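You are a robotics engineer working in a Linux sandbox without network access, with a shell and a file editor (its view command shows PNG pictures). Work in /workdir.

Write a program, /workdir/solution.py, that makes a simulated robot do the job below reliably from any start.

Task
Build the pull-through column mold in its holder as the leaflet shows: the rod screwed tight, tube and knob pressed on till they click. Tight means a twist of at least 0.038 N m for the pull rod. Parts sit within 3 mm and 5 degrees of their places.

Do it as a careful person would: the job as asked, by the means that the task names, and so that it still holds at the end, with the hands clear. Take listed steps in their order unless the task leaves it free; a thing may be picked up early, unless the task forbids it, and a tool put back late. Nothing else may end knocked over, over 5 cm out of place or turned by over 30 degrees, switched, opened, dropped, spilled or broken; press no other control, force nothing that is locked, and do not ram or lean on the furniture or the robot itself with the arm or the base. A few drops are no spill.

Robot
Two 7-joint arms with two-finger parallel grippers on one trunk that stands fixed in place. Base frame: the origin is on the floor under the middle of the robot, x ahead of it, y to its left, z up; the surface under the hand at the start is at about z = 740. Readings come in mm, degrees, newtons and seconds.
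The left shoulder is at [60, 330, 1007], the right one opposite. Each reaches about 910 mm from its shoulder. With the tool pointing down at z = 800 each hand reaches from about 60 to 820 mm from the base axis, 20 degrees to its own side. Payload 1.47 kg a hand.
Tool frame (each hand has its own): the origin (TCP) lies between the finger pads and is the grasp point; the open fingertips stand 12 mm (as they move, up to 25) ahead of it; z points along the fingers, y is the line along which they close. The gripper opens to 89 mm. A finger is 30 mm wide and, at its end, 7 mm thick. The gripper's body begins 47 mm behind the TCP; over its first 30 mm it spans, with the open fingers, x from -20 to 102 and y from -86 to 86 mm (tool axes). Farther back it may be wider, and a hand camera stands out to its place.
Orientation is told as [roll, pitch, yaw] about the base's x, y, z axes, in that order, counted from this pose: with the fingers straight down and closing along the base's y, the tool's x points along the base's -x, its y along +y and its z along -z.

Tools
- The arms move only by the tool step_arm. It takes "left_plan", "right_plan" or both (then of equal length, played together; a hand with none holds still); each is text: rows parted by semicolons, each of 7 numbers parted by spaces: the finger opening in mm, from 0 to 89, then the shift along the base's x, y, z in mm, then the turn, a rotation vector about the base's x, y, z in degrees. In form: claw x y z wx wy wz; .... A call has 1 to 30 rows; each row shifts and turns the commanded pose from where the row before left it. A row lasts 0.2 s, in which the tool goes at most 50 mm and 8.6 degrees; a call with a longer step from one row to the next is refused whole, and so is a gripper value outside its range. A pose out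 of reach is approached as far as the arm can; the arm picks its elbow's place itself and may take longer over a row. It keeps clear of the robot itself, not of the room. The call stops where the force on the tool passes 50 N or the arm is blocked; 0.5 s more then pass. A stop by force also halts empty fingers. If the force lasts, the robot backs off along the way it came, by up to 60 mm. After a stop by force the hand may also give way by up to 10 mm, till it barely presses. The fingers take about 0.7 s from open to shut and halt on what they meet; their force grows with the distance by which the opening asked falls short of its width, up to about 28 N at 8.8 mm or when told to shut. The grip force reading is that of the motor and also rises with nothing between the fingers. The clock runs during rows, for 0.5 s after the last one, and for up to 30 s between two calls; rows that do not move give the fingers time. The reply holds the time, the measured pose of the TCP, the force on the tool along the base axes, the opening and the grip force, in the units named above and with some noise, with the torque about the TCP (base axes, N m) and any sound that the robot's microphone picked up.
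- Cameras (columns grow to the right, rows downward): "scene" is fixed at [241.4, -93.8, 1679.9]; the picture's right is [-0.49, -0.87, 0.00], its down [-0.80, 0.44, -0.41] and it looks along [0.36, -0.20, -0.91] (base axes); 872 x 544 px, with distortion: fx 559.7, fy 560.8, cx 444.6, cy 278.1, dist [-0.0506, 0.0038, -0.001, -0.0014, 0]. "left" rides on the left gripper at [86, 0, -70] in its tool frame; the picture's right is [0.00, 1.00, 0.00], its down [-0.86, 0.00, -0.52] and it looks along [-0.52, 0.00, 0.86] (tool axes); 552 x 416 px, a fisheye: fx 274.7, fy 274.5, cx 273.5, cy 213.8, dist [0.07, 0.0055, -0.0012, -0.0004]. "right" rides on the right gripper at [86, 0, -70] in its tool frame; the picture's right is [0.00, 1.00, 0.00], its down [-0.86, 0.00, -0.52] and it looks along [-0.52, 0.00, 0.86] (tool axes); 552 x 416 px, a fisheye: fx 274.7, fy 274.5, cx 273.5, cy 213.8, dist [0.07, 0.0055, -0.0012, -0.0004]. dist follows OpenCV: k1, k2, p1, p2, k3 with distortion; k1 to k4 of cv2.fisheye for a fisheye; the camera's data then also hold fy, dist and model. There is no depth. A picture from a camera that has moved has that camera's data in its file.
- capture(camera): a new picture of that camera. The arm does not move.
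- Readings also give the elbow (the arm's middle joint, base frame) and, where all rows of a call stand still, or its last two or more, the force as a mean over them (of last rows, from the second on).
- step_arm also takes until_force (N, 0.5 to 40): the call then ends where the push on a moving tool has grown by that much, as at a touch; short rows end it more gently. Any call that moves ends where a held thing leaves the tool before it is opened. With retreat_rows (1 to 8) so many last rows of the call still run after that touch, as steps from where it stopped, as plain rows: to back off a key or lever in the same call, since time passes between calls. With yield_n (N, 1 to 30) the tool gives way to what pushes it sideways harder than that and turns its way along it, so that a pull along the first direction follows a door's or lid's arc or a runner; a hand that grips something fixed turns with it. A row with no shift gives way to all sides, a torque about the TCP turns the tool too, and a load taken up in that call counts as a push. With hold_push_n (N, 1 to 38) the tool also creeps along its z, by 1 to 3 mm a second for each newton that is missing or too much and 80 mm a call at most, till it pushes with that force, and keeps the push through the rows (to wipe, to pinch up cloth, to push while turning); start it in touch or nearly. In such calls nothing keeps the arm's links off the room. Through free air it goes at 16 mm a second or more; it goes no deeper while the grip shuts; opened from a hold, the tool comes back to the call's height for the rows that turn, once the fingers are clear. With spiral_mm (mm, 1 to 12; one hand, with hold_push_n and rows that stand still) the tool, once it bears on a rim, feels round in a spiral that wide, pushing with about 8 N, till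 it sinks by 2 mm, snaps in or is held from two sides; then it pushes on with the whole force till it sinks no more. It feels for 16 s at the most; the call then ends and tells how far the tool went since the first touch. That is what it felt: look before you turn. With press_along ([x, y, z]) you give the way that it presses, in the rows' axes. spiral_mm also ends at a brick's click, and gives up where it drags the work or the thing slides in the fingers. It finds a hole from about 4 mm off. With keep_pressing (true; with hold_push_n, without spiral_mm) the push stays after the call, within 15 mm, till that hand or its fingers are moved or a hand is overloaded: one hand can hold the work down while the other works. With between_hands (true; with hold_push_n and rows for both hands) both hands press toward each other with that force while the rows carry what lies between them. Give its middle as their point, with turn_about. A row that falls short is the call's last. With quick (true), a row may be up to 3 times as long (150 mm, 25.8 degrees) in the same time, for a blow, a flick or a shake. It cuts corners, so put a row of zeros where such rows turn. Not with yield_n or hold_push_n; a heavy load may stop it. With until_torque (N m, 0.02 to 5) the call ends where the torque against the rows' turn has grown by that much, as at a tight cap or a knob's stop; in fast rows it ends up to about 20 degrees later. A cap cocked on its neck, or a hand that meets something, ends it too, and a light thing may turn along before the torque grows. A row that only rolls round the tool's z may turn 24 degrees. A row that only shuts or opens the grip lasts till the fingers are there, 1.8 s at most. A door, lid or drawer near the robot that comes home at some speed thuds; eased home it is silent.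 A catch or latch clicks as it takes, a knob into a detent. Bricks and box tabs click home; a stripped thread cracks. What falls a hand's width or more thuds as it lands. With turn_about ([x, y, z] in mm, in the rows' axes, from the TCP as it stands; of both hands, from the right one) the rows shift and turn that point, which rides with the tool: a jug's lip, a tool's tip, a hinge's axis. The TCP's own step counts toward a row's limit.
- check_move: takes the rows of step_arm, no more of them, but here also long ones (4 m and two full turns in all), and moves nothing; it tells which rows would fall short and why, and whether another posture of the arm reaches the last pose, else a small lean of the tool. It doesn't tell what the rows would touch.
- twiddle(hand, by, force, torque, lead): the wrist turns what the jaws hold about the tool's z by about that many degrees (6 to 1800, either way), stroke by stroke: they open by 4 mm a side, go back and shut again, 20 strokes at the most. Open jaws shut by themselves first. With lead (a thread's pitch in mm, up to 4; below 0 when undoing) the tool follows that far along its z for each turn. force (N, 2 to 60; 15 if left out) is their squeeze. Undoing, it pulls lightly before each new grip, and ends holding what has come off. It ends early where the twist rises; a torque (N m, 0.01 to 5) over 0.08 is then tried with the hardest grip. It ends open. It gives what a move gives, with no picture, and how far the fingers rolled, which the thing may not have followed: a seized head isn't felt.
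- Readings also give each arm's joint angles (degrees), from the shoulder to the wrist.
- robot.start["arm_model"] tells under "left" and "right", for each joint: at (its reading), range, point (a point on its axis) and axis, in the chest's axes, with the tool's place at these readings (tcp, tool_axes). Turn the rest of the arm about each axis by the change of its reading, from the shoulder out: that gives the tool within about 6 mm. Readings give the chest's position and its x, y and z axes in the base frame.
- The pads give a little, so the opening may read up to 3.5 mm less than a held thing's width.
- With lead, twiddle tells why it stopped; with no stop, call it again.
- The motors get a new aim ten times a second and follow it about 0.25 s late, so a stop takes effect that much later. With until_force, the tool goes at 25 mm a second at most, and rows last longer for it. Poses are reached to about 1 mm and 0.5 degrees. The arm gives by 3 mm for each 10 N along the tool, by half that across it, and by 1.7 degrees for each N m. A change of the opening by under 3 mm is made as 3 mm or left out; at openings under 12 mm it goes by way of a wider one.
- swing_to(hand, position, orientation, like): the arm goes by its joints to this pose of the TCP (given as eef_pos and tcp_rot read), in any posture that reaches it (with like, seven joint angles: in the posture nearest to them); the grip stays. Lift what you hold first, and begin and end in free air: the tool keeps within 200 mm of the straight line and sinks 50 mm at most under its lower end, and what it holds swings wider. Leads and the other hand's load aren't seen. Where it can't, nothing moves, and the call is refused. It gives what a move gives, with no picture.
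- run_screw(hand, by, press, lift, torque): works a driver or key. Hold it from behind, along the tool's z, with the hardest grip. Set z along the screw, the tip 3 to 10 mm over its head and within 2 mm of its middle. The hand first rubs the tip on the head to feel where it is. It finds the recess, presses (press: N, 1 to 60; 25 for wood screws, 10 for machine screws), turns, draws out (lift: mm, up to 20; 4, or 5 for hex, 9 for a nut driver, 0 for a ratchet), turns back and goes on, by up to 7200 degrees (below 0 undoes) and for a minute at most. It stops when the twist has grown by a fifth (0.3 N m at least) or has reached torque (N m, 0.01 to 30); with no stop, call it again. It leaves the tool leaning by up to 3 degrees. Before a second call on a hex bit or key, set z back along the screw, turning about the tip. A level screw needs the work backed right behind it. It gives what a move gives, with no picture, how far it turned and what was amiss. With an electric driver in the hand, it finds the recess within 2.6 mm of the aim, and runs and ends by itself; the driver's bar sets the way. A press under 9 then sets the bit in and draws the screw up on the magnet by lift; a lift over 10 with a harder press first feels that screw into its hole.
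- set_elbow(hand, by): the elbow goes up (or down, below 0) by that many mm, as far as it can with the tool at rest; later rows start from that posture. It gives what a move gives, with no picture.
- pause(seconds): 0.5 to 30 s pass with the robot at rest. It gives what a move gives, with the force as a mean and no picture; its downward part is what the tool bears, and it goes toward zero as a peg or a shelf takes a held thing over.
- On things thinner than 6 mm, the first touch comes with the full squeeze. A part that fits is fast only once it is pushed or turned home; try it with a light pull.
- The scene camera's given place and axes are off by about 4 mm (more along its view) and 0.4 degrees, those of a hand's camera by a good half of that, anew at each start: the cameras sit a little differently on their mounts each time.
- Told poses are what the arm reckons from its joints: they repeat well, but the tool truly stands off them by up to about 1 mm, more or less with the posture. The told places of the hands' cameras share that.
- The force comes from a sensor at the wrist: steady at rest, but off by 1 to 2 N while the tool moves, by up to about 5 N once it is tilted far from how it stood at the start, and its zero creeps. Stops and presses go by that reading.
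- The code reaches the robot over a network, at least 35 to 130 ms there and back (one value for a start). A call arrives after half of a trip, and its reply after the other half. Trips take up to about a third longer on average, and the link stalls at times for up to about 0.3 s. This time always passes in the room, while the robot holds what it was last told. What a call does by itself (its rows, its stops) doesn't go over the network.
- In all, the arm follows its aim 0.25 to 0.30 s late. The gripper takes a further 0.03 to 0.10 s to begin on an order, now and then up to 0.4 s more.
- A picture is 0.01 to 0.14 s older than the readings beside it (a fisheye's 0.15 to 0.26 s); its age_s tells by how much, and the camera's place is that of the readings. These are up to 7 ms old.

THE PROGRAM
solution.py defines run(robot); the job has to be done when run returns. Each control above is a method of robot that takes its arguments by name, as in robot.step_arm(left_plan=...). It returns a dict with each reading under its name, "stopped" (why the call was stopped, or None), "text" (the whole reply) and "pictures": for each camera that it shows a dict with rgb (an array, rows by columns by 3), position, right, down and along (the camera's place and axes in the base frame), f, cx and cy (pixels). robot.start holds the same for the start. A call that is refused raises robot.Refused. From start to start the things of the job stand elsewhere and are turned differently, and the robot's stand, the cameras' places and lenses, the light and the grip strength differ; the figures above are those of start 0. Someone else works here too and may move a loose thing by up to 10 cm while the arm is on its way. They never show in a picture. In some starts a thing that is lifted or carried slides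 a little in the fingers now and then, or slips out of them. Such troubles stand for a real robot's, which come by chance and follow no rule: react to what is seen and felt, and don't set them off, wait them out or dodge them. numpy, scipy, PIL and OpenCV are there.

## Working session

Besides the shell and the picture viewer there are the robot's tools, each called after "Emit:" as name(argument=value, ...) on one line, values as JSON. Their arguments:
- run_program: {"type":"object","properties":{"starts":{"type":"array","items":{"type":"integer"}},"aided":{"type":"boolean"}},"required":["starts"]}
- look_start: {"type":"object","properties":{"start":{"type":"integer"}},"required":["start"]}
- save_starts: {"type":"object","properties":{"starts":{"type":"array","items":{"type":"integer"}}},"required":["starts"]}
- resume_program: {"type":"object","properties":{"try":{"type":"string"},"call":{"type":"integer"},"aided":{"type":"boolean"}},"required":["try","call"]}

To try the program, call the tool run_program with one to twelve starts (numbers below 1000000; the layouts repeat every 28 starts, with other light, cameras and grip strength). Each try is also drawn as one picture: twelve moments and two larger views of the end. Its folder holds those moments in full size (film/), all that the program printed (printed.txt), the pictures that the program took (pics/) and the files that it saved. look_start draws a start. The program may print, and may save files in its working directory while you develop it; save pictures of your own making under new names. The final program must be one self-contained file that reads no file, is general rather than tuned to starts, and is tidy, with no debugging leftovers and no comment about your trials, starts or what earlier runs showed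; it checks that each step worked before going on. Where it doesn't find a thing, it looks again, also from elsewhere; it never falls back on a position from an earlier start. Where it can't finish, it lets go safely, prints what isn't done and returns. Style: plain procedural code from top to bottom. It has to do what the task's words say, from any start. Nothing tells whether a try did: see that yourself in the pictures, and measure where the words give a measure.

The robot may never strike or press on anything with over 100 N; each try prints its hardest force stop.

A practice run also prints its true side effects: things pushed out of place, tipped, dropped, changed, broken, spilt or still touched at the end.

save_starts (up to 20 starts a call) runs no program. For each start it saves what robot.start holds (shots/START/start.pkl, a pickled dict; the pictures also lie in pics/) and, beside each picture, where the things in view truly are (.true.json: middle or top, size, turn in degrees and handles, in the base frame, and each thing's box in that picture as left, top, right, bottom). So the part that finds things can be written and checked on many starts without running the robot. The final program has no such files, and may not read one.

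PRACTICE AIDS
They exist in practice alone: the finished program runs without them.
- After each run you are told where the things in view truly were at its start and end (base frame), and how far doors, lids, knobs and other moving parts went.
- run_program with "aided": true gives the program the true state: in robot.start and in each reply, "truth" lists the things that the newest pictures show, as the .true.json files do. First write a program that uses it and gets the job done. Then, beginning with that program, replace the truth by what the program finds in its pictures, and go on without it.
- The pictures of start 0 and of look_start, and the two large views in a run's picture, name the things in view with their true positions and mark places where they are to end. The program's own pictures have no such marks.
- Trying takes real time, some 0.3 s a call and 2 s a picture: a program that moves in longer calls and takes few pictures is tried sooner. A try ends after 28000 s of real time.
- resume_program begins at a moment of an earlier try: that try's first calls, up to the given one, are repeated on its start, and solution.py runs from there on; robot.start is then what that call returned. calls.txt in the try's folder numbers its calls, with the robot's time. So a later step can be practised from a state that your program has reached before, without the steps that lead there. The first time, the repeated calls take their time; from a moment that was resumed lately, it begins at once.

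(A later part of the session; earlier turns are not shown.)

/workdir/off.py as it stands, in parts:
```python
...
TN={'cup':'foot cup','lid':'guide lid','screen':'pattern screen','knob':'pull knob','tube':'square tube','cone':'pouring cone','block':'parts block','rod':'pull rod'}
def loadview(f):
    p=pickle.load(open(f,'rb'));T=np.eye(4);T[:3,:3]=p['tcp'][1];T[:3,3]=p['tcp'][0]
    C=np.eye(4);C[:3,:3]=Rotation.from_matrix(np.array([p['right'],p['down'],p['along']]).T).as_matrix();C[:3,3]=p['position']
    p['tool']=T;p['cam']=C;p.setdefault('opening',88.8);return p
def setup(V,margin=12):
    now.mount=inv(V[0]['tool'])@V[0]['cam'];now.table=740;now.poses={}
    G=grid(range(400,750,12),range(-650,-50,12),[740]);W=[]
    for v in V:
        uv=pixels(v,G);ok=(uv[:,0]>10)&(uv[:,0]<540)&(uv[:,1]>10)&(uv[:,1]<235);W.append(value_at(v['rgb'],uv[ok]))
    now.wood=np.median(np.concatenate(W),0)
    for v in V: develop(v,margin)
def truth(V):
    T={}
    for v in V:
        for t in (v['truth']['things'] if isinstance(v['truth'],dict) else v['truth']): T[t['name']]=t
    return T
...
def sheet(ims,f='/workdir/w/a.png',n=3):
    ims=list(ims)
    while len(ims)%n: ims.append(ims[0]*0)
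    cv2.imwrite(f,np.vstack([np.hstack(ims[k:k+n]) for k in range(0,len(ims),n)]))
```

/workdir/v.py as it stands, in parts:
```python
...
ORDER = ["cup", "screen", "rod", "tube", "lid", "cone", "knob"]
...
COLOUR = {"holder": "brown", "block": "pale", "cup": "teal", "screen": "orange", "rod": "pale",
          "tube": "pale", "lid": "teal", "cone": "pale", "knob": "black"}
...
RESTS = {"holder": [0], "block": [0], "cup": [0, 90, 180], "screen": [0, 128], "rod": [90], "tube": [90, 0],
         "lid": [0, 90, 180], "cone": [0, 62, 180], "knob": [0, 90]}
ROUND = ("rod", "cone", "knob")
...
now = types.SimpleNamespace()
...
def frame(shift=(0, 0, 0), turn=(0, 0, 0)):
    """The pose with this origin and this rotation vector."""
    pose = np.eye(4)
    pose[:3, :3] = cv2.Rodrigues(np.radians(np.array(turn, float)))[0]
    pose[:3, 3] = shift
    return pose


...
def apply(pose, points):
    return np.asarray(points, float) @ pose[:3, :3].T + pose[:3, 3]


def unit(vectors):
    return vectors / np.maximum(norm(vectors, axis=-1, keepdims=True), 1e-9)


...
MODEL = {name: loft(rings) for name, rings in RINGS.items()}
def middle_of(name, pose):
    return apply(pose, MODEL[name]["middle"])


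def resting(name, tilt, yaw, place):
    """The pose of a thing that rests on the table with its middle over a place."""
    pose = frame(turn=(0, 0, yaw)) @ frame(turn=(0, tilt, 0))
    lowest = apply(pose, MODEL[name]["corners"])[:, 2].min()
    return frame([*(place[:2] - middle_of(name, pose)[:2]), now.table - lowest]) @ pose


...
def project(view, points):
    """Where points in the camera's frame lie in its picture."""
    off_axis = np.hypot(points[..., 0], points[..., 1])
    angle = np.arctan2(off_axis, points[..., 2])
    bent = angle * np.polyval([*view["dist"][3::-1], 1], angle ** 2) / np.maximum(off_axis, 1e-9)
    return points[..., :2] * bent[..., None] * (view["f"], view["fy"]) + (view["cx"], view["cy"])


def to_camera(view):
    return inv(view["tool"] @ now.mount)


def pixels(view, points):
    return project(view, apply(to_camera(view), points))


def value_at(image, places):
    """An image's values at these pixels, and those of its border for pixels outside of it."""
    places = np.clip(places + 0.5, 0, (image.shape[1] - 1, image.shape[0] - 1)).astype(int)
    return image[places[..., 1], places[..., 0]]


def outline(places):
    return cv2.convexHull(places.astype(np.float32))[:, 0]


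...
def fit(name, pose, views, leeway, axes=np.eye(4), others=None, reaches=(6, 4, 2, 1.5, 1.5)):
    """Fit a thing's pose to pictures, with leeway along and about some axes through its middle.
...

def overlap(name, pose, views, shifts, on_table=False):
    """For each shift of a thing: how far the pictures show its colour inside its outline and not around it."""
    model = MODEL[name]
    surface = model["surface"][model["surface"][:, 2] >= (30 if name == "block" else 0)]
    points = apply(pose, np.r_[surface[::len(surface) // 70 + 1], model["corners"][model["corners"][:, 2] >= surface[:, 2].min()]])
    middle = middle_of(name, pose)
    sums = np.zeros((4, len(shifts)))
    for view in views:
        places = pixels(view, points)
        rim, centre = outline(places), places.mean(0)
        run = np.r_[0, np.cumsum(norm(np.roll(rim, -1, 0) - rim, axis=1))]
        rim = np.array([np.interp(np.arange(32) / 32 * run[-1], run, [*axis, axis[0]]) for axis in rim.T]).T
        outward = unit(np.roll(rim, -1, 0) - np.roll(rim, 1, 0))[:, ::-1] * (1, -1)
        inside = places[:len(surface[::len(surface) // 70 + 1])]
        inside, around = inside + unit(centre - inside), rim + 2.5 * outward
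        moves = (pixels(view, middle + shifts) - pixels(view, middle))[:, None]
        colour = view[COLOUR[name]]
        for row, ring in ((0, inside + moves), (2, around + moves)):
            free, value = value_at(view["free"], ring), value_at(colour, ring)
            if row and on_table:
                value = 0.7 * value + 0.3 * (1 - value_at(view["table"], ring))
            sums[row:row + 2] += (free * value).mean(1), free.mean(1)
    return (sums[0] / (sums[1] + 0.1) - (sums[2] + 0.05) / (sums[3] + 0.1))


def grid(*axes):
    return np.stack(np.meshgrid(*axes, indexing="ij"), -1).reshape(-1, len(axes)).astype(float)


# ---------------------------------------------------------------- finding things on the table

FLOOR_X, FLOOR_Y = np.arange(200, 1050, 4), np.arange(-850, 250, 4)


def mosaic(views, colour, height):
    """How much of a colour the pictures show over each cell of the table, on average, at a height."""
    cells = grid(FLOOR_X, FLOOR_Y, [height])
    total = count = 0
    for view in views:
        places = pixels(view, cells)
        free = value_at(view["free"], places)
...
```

```bash
cd /workdir && python3 - <<'E'
s=open('v.py').read()
s=s[:s.index('def overlap(')]
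s+='''def overlap(name, pose, views, shifts, on_table=False):
    """For each shift of a thing: how far the pictures show its colour inside its outline and not around it."""
    model = MODEL[name]
    coloured = 30 if name == "block" else 0  # the block's sides mirror the table
    surface, corners = (points[points[:, 2] >= coloured] for points in (model["surface"], model["corners"]))
    surface, corners = apply(pose, surface[::len(surface) // 70 + 1]), apply(pose, corners)
    middle = middle_of(name, pose)
    sums = np.zeros((4, len(shifts)))
    for view in views:
        inside, rim = pixels(view, surface), outline(pixels(view, corners))
        run = np.r_[0, np.cumsum(norm(np.roll(rim, -1, 0) - rim, axis=1))]
        rim = np.array([np.interp(np.arange(32) / 32 * run[-1], run, [*axis, axis[0]]) for axis in rim.T]).T
        outward = unit(np.roll(rim, -1, 0) - np.roll(rim, 1, 0))[:, ::-1] * (1, -1)
        moves = (pixels(view, middle + shifts) - pixels(view, middle))[:, None]
        for row, places in ((0, inside + unit(rim.mean(0) - inside) + moves), (2, rim + 2.5 * outward + moves)):
            free, value = value_at(view["free"], places), value_at(view[COLOUR[name]], places)
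            if row and on_table:
                value = 0.7 * value + 0.3 * (1 - value_at(view["table"], places))
            sums[row:row + 2] += (free * value).mean(1), free.mean(1)
    return sums[0] / (sums[1] + 0.1) - (sums[2] + 0.05) / (sums[3] + 0.1)


def best_overlap(name, poses, views, shifts, on_table=False):
    """The best of some poses, each with each of some shifts, and its score."""
    scores = np.array([overlap(name, pose, views, shifts, on_table) for pose in poses]) - 0.001 * norm(shifts, axis=1)
    pose, shift = np.unravel_index(scores.argmax(), scores.shape)
    return frame(shifts[shift]) @ poses[pose], scores.max()


def grid(*axes):
    return np.stack(np.meshgrid(*axes, indexing="ij"), -1).reshape(-1, len(axes)).astype(float)


def turned(name, pose, turn):
    """A thing's pose after a turn about its middle."""
    middle = middle_of(name, pose)
    return frame(middle, turn) @ frame(-middle) @ pose


# ---------------------------------------------------------------- finding things on the table

FLOOR_X, FLOOR_Y = np.arange(160, 1100, 4), np.arange(-900, 300, 4)
FLOOR_SHAPE = (len(FLOOR_X), len(FLOOR_Y))


def mosaic(views, colour, height):
    """How much of a colour the pictures show over each cell of the table, on average, at a height."""
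    cells = grid(FLOOR_X, FLOOR_Y, [height])
    total = count = 0
    for view in views:
        places = pixels(view, cells)
        free = value_at(view["free"], places)
        total, count = total + free * value_at(view[colour], places), count + free
    return (total / (count + 0.3)).reshape(FLOOR_SHAPE)


def without_others(view, name):
    """A picture in which the other known parts no longer count for this thing's colour."""
    colour = view[COLOUR[name]].copy()
    for other, pose in now.poses.items():
        if other not in (name, "holder", "rod"):
            cv2.fillConvexPoly(colour, outline(pixels(view, apply(pose, MODEL[other]["corners"]))).round().astype(int), 0.2)
    return {**view, COLOUR[name]: colour}


def search(name, views, floor):
    """The pose in which the pictures show a thing on the table, or None, and how sure that is."""
    model = MODEL[name]
    views = [without_others(view, name) for view in views]
    seen = floor * mosaic(views, COLOUR[name], now.table + min(2 * model["half"][2], 35) - 5)
    size = model["half"][1] / 4
    blobs = ndimage.gaussian_filter(seen, size / 2) - ndimage.gaussian_filter(seen, size * 1.6)
    peaks = np.argwhere((blobs == ndimage.maximum_filter(blobs, int(1.5 * size) + 1)) & (blobs > 0.1))
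    span = model["half"].max() * np.linspace(-0.48, 0.48, 9)
    guesses = []
    for i, j in sorted(peaks, key=lambda peak: -blobs[tuple(peak)])[:10]:
        place = np.array([FLOOR_X[i], FLOOR_Y[j], now.table])
        near = [view for view in views if value_at(view["free"], pixels(view, place))]
        on_holder = name in ORDER and norm(place - now.poses["holder"][:3, 3]) < 60
        for tilt in RESTS[name]:
            period = 360 if tilt % 180 else 1 if name in ROUND else 90 if name in ORDER else 180
            poses = [resting(name, tilt, yaw, place) for yaw in range(0, period, 15)]
            shifts = grid(span, span, (0, 10, 20) if on_holder else [0])
            guesses.append((*best_overlap(name, poses, near, shifts, True), near, tilt))
    results = [(None, 0)]
    for pose, score, near, tilt in sorted(guesses, key=lambda guess: -guess[1])[:6]:
        if score > 0.2:
            poses = [turned(name, pose, (0, 0, yaw)) for yaw in (0, -4, 4, -8, 8)]
            pose, score = best_overlap(name, poses, near, grid(span / 3, span / 3, [0]), True)
            pose = fit(name, pose, near, (10, 10, 1, 0.5, 0.5, 10), reaches=(7, 5, 3, 2))[0]
            pose, _, evidence = fit(name, pose, near, (3, 3, 2, 1, 1, 3), reaches=(2, 1.5, 1.5))
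            results.append((pose, score + evidence / 2 + 0.1 * (tilt == RESTS[name][0])))
    return max(results, key=lambda result: result[1])


def rod_in_block(views):
    """The rod's pose if it stands in one of the block's holes, or None, and how sure that is."""
    if "block" not in now.poses:
        return None, 0
    holes = [frame((*apply(now.poses["block"], (x, 0, 0))[:2], now.table + 4)) for x in (-31.5, 31.5)]
    fits = [fit("rod", hole, views, (1, 1, 1, 0.5, 0.5, 0.01), reaches=(3, 2, 1.5)) for hole in holes]
    pose, share, _ = max(fits, key=lambda result: result[1])
    return pose, 2 * share


def map_clutter(views, floor):
    """Points on whatever else stands on the table: all that no picture shows to be open air or a known thing."""
    levels = np.arange(3, 300, 6)
    cells = grid(FLOOR_X, FLOOR_Y, [now.table])
    height = np.full(len(cells), levels[-1])
    ranges = []
    for view in views:
        reach = np.float32(view["table"] > 0.5) * 1e4
        for name, pose in now.poses.items():
            patch = np.zeros(reach.shape, np.uint8)
            cv2.fillConvexPoly(patch, outline(pixels(view, apply(pose, MODEL[name]["corners"]))).round().astype(int), 1)
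            far = norm(apply(to_camera(view) @ pose, MODEL[name]["corners"]), axis=1).max()
            reach = np.maximum(reach, cv2.dilate(patch, np.ones((5, 5))) * (far + 10))
        ranges.append(reach * view["free"])
    for level in levels[:-1]:
        for view, reach in zip(views, ranges):
            solid = np.flatnonzero(height > level)
            points = apply(to_camera(view), cells[solid] + (0, 0, level))
            height[solid[norm(points, axis=1) < value_at(reach, project(view, points))]] = level
    table = cv2.fillConvexPoly(np.zeros(FLOOR_SHAPE, np.uint8), outline(np.argwhere(floor)[:, ::-1]).astype(int), 1)
    table = ndimage.binary_erosion(table, iterations=6)
    height = ndimage.grey_opening(height.reshape(FLOOR_SHAPE), 3) * table
    now.open_floor = table & (height < 5)
    solid = height[:, :, None] > levels
    solid = solid | np.roll(solid, 1, 2)
    i, j, k = np.nonzero(solid & ~ndimage.binary_erosion(solid, border_value=1))
    now.clutter = np.c_[FLOOR_X[i], FLOOR_Y[j], now.table + levels[k]]


def open_table(views):
    """The cells of the table, but for the large things on it."""
    covered = ndimage.gaussian_filter(mosaic(views, "table", now.table), 2) < 0.5
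    patches, _ = ndimage.label(~ndimage.grey_opening(covered, 30))
    return patches == np.bincount(patches[patches > 0]).argmax()


def take_stock(views):
    """Find the block and all parts that are not yet in place, and map everything else."""
    floor = open_table(views)
    loose = [name for name in ("screen", "cup", "lid", "knob", "tube", "block", "cone", "rod") if name not in now.built]
    now.poses = {name: pose for name, pose in now.poses.items() if name not in loose}
    sure = dict.fromkeys(loose, 0)
    for wanted in (1.2, 0.9):
        for name in loose:
            if name not in now.poses:
                pose, sure[name] = rod_in_block(views) if name == "rod" else search(name, views, floor)
                if sure[name] > wanted:
                    now.poses[name] = pose
    now.sure = sure
    map_clutter(views, floor)
'''
open('v.py','w').write(s)
E
cat > h3.py <<'E'
from off import *
import pickle
ims=[];W={}
for d in sorted(glob.glob('runs/017*')):
    V=[loadview(f'{d}/s{k}.pkl') for k in range(6)];setup(V);T=truth(V);t0=time.time();now.built=[]
    now.poses['holder'],s=search('holder',V,open_table(V))
    take_stock(V)
    off=np.median([middle_of(n,P)-T[TN[n]]['centre'] for n,P in now.poses.items() if n in TN],0)
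    print(d[8:],round(time.time()-t0),'%.2f'%s,*['%s %.2f %s'%(n,now.sure[n],'%.0f'%norm(middle_of(n,now.poses[n])-T[TN[n]]['centre']-off) if n in now.poses else 'NONE') for n in now.sure],len(now.clutter))
    im=np.zeros((*FLOOR_SHAPE,3),np.uint8);im[now.open_floor]=(0,70,0)
    C=now.clutter[np.argsort(now.clutter[:,2])];im[((C[:,0]-160)//4).astype(int),((C[:,1]+900)//4).astype(int)]=cv2.applyColorMap(np.clip((C[:,2]-740)*2,0,255).astype(np.uint8)[None],cv2.COLORMAP_JET)[0]
    for n,P in now.poses.items():
        C=apply(P,MODEL[n]['surface']);im[((C[:,0]-160)//4).astype(int),((C[:,1]+900)//4).astype(int)]=160
    ims.append(cv2.resize(im[::-1,::-1],None,fx=1.4,fy=1.4))
    W[d[14:]]=dict(poses=now.poses,clutter=now.clutter,open_floor=now.open_floor)
sheet(ims,n=4);pickle.dump(W,open('w/worlds.pkl','wb'))
E
python3 h3.py
```

```text
_start1 8 1.83 screen 1.46 0 cup 2.12 0 lid 1.68 1 knob 1.36 1 tube 1.51 1 block 1.44 0 cone 1.44 1 rod 1.60 4 65497
_start10 8 1.90 screen 1.43 3 cup 1.95 1 lid 1.66 1 knob 1.66 0 tube 1.62 0 block 1.22 0 cone 1.66 0 rod 1.63 1 43482
_start12 8 1.63 screen 1.38 2 cup 1.97 0 lid 1.73 0 knob 1.41 0 tube 1.57 1 block 1.30 0 cone 1.54 1 rod 1.47 1 49061
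_start17 8 1.60 screen 1.49 4 cup 1.90 1 lid 1.53 1 knob 1.47 0 tube 1.50 1 block 1.03 1 cone 1.63 0 rod 1.38 4 43357
_start18 8 1.72 screen 1.44 3 cup 2.07 0 lid 1.71 1 knob 1.39 0 tube 1.35 1 block 1.21 1 cone 1.80 1 rod 1.33 1 55110
_start2 8 1.79 screen 1.36 4 cup 1.86 1 lid 1.59 1 knob 1.55 0 tube 1.50 1 block 1.14 1 cone 1.61 1 rod 1.55 2 45534
_start20 7 1.84 screen 1.48 2 cup 2.24 0 lid 1.76 0 knob 1.52 0 tube 1.52 2 block 1.38 0 cone 1.57 1 rod 1.55 5 54931
_start21 7 1.61 screen 1.37 1 cup 1.61 0 lid 1.51 1 knob 1.41 0 tube 1.52 1 block 1.36 1 cone 1.44 1 rod 1.39 1 58975
_start23 8 1.77 screen 1.47 2 cup 1.98 1 lid 1.61 1 knob 1.51 1 tube 1.62 1 block 1.28 1 cone 1.77 1 rod 1.26 1 45566
_start24 8 1.20 screen 1.43 1 cup 1.84 1 lid 1.58 1 knob 1.59 1 tube 1.46 0 block 1.26 1 cone 1.61 1 rod 1.20 3 56172
_start25 9 1.55 screen 1.35 3 cup 1.68 1 lid 1.50 1 knob 1.39 0 tube 1.17 3 block 1.21 1 cone 1.66 1 rod 1.13 3 44867
_start26 7 1.51 screen 1.27 3 cup 1.70 1 lid 1.22 2 knob 1.41 1 tube 1.44 1 block 1.22 1 cone 1.22 1 rod 1.40 3 55725
```

View /workdir/w/a.png

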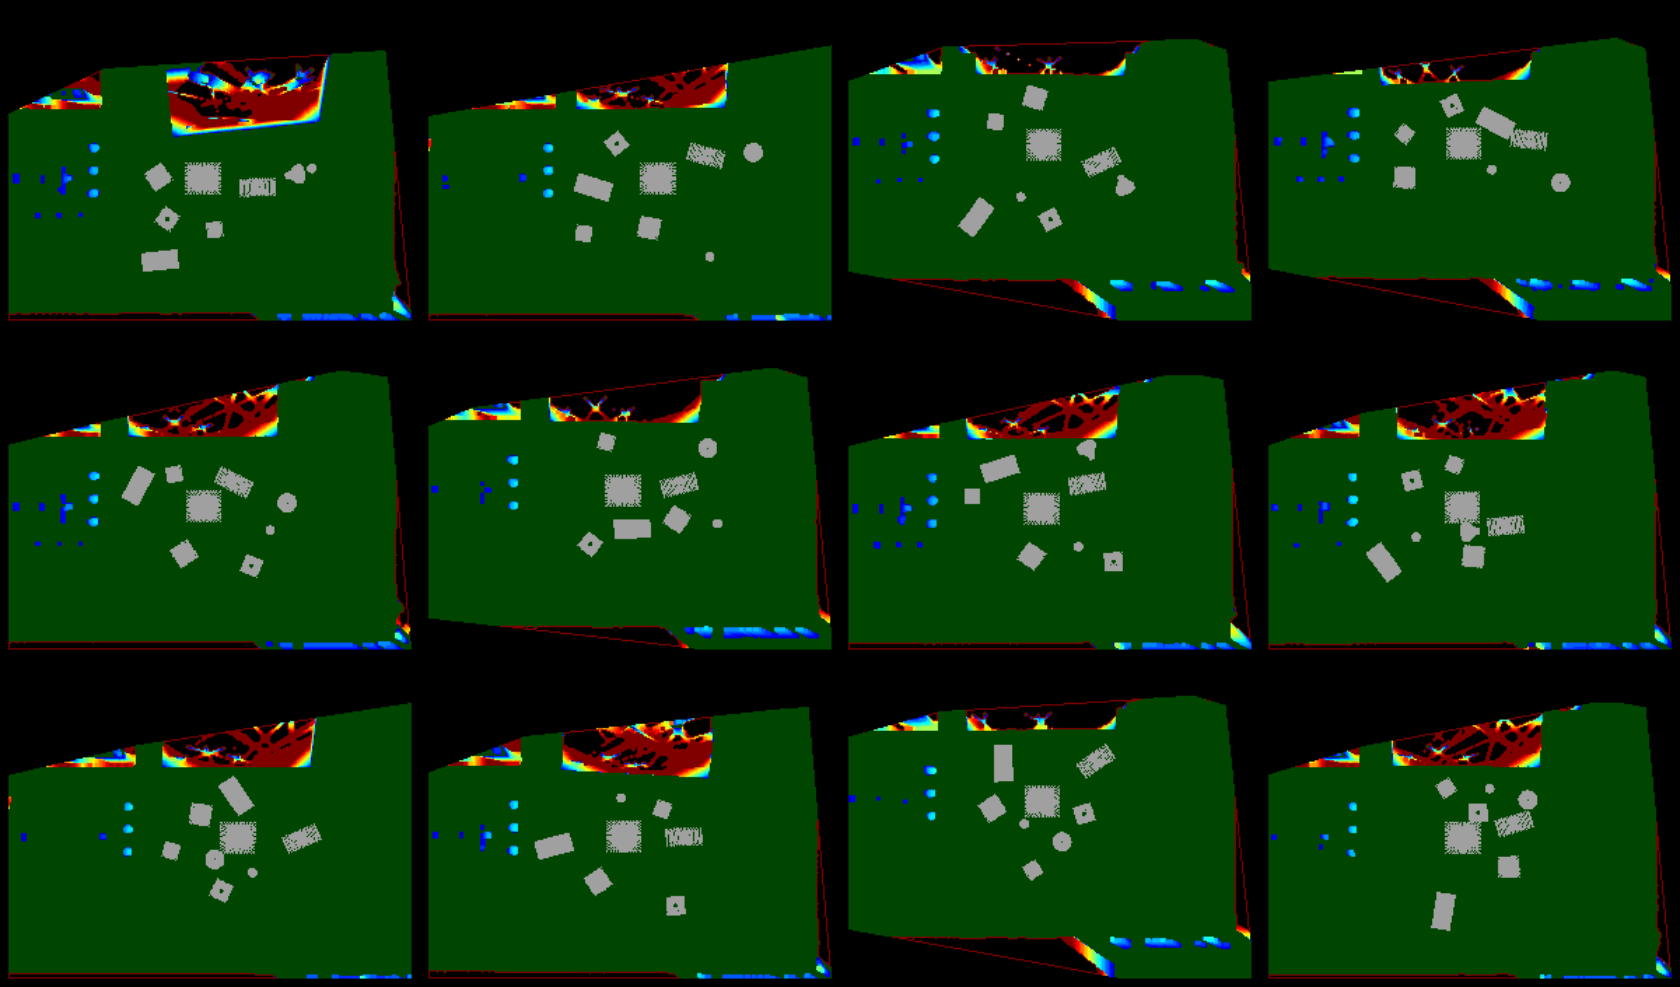

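```bash
cd /workdir; ls; wc -l v.py off.py h3.py lib1.py
```

```text
cam.py
e1.py
e10.py
e11.py
e12.py
e13.py
e14.py
e2.py
e3.py
e4.py
e5.py
e6.py
e7.py
e8.py
e9.py
fit0.py
g1.py
g2.py
g3.py
g4.py
g5.py
g6.py
g7.py
g8.py
h1.py
h2.py
h3.py
lib0.py
lib1.py
mk.sh
mont.py
off.py
pics
runs
shots
solution.py
start0
v.py
w
  466 v.py
   36 off.py
   16 h3.py
   56 lib1.py
  574 total
```

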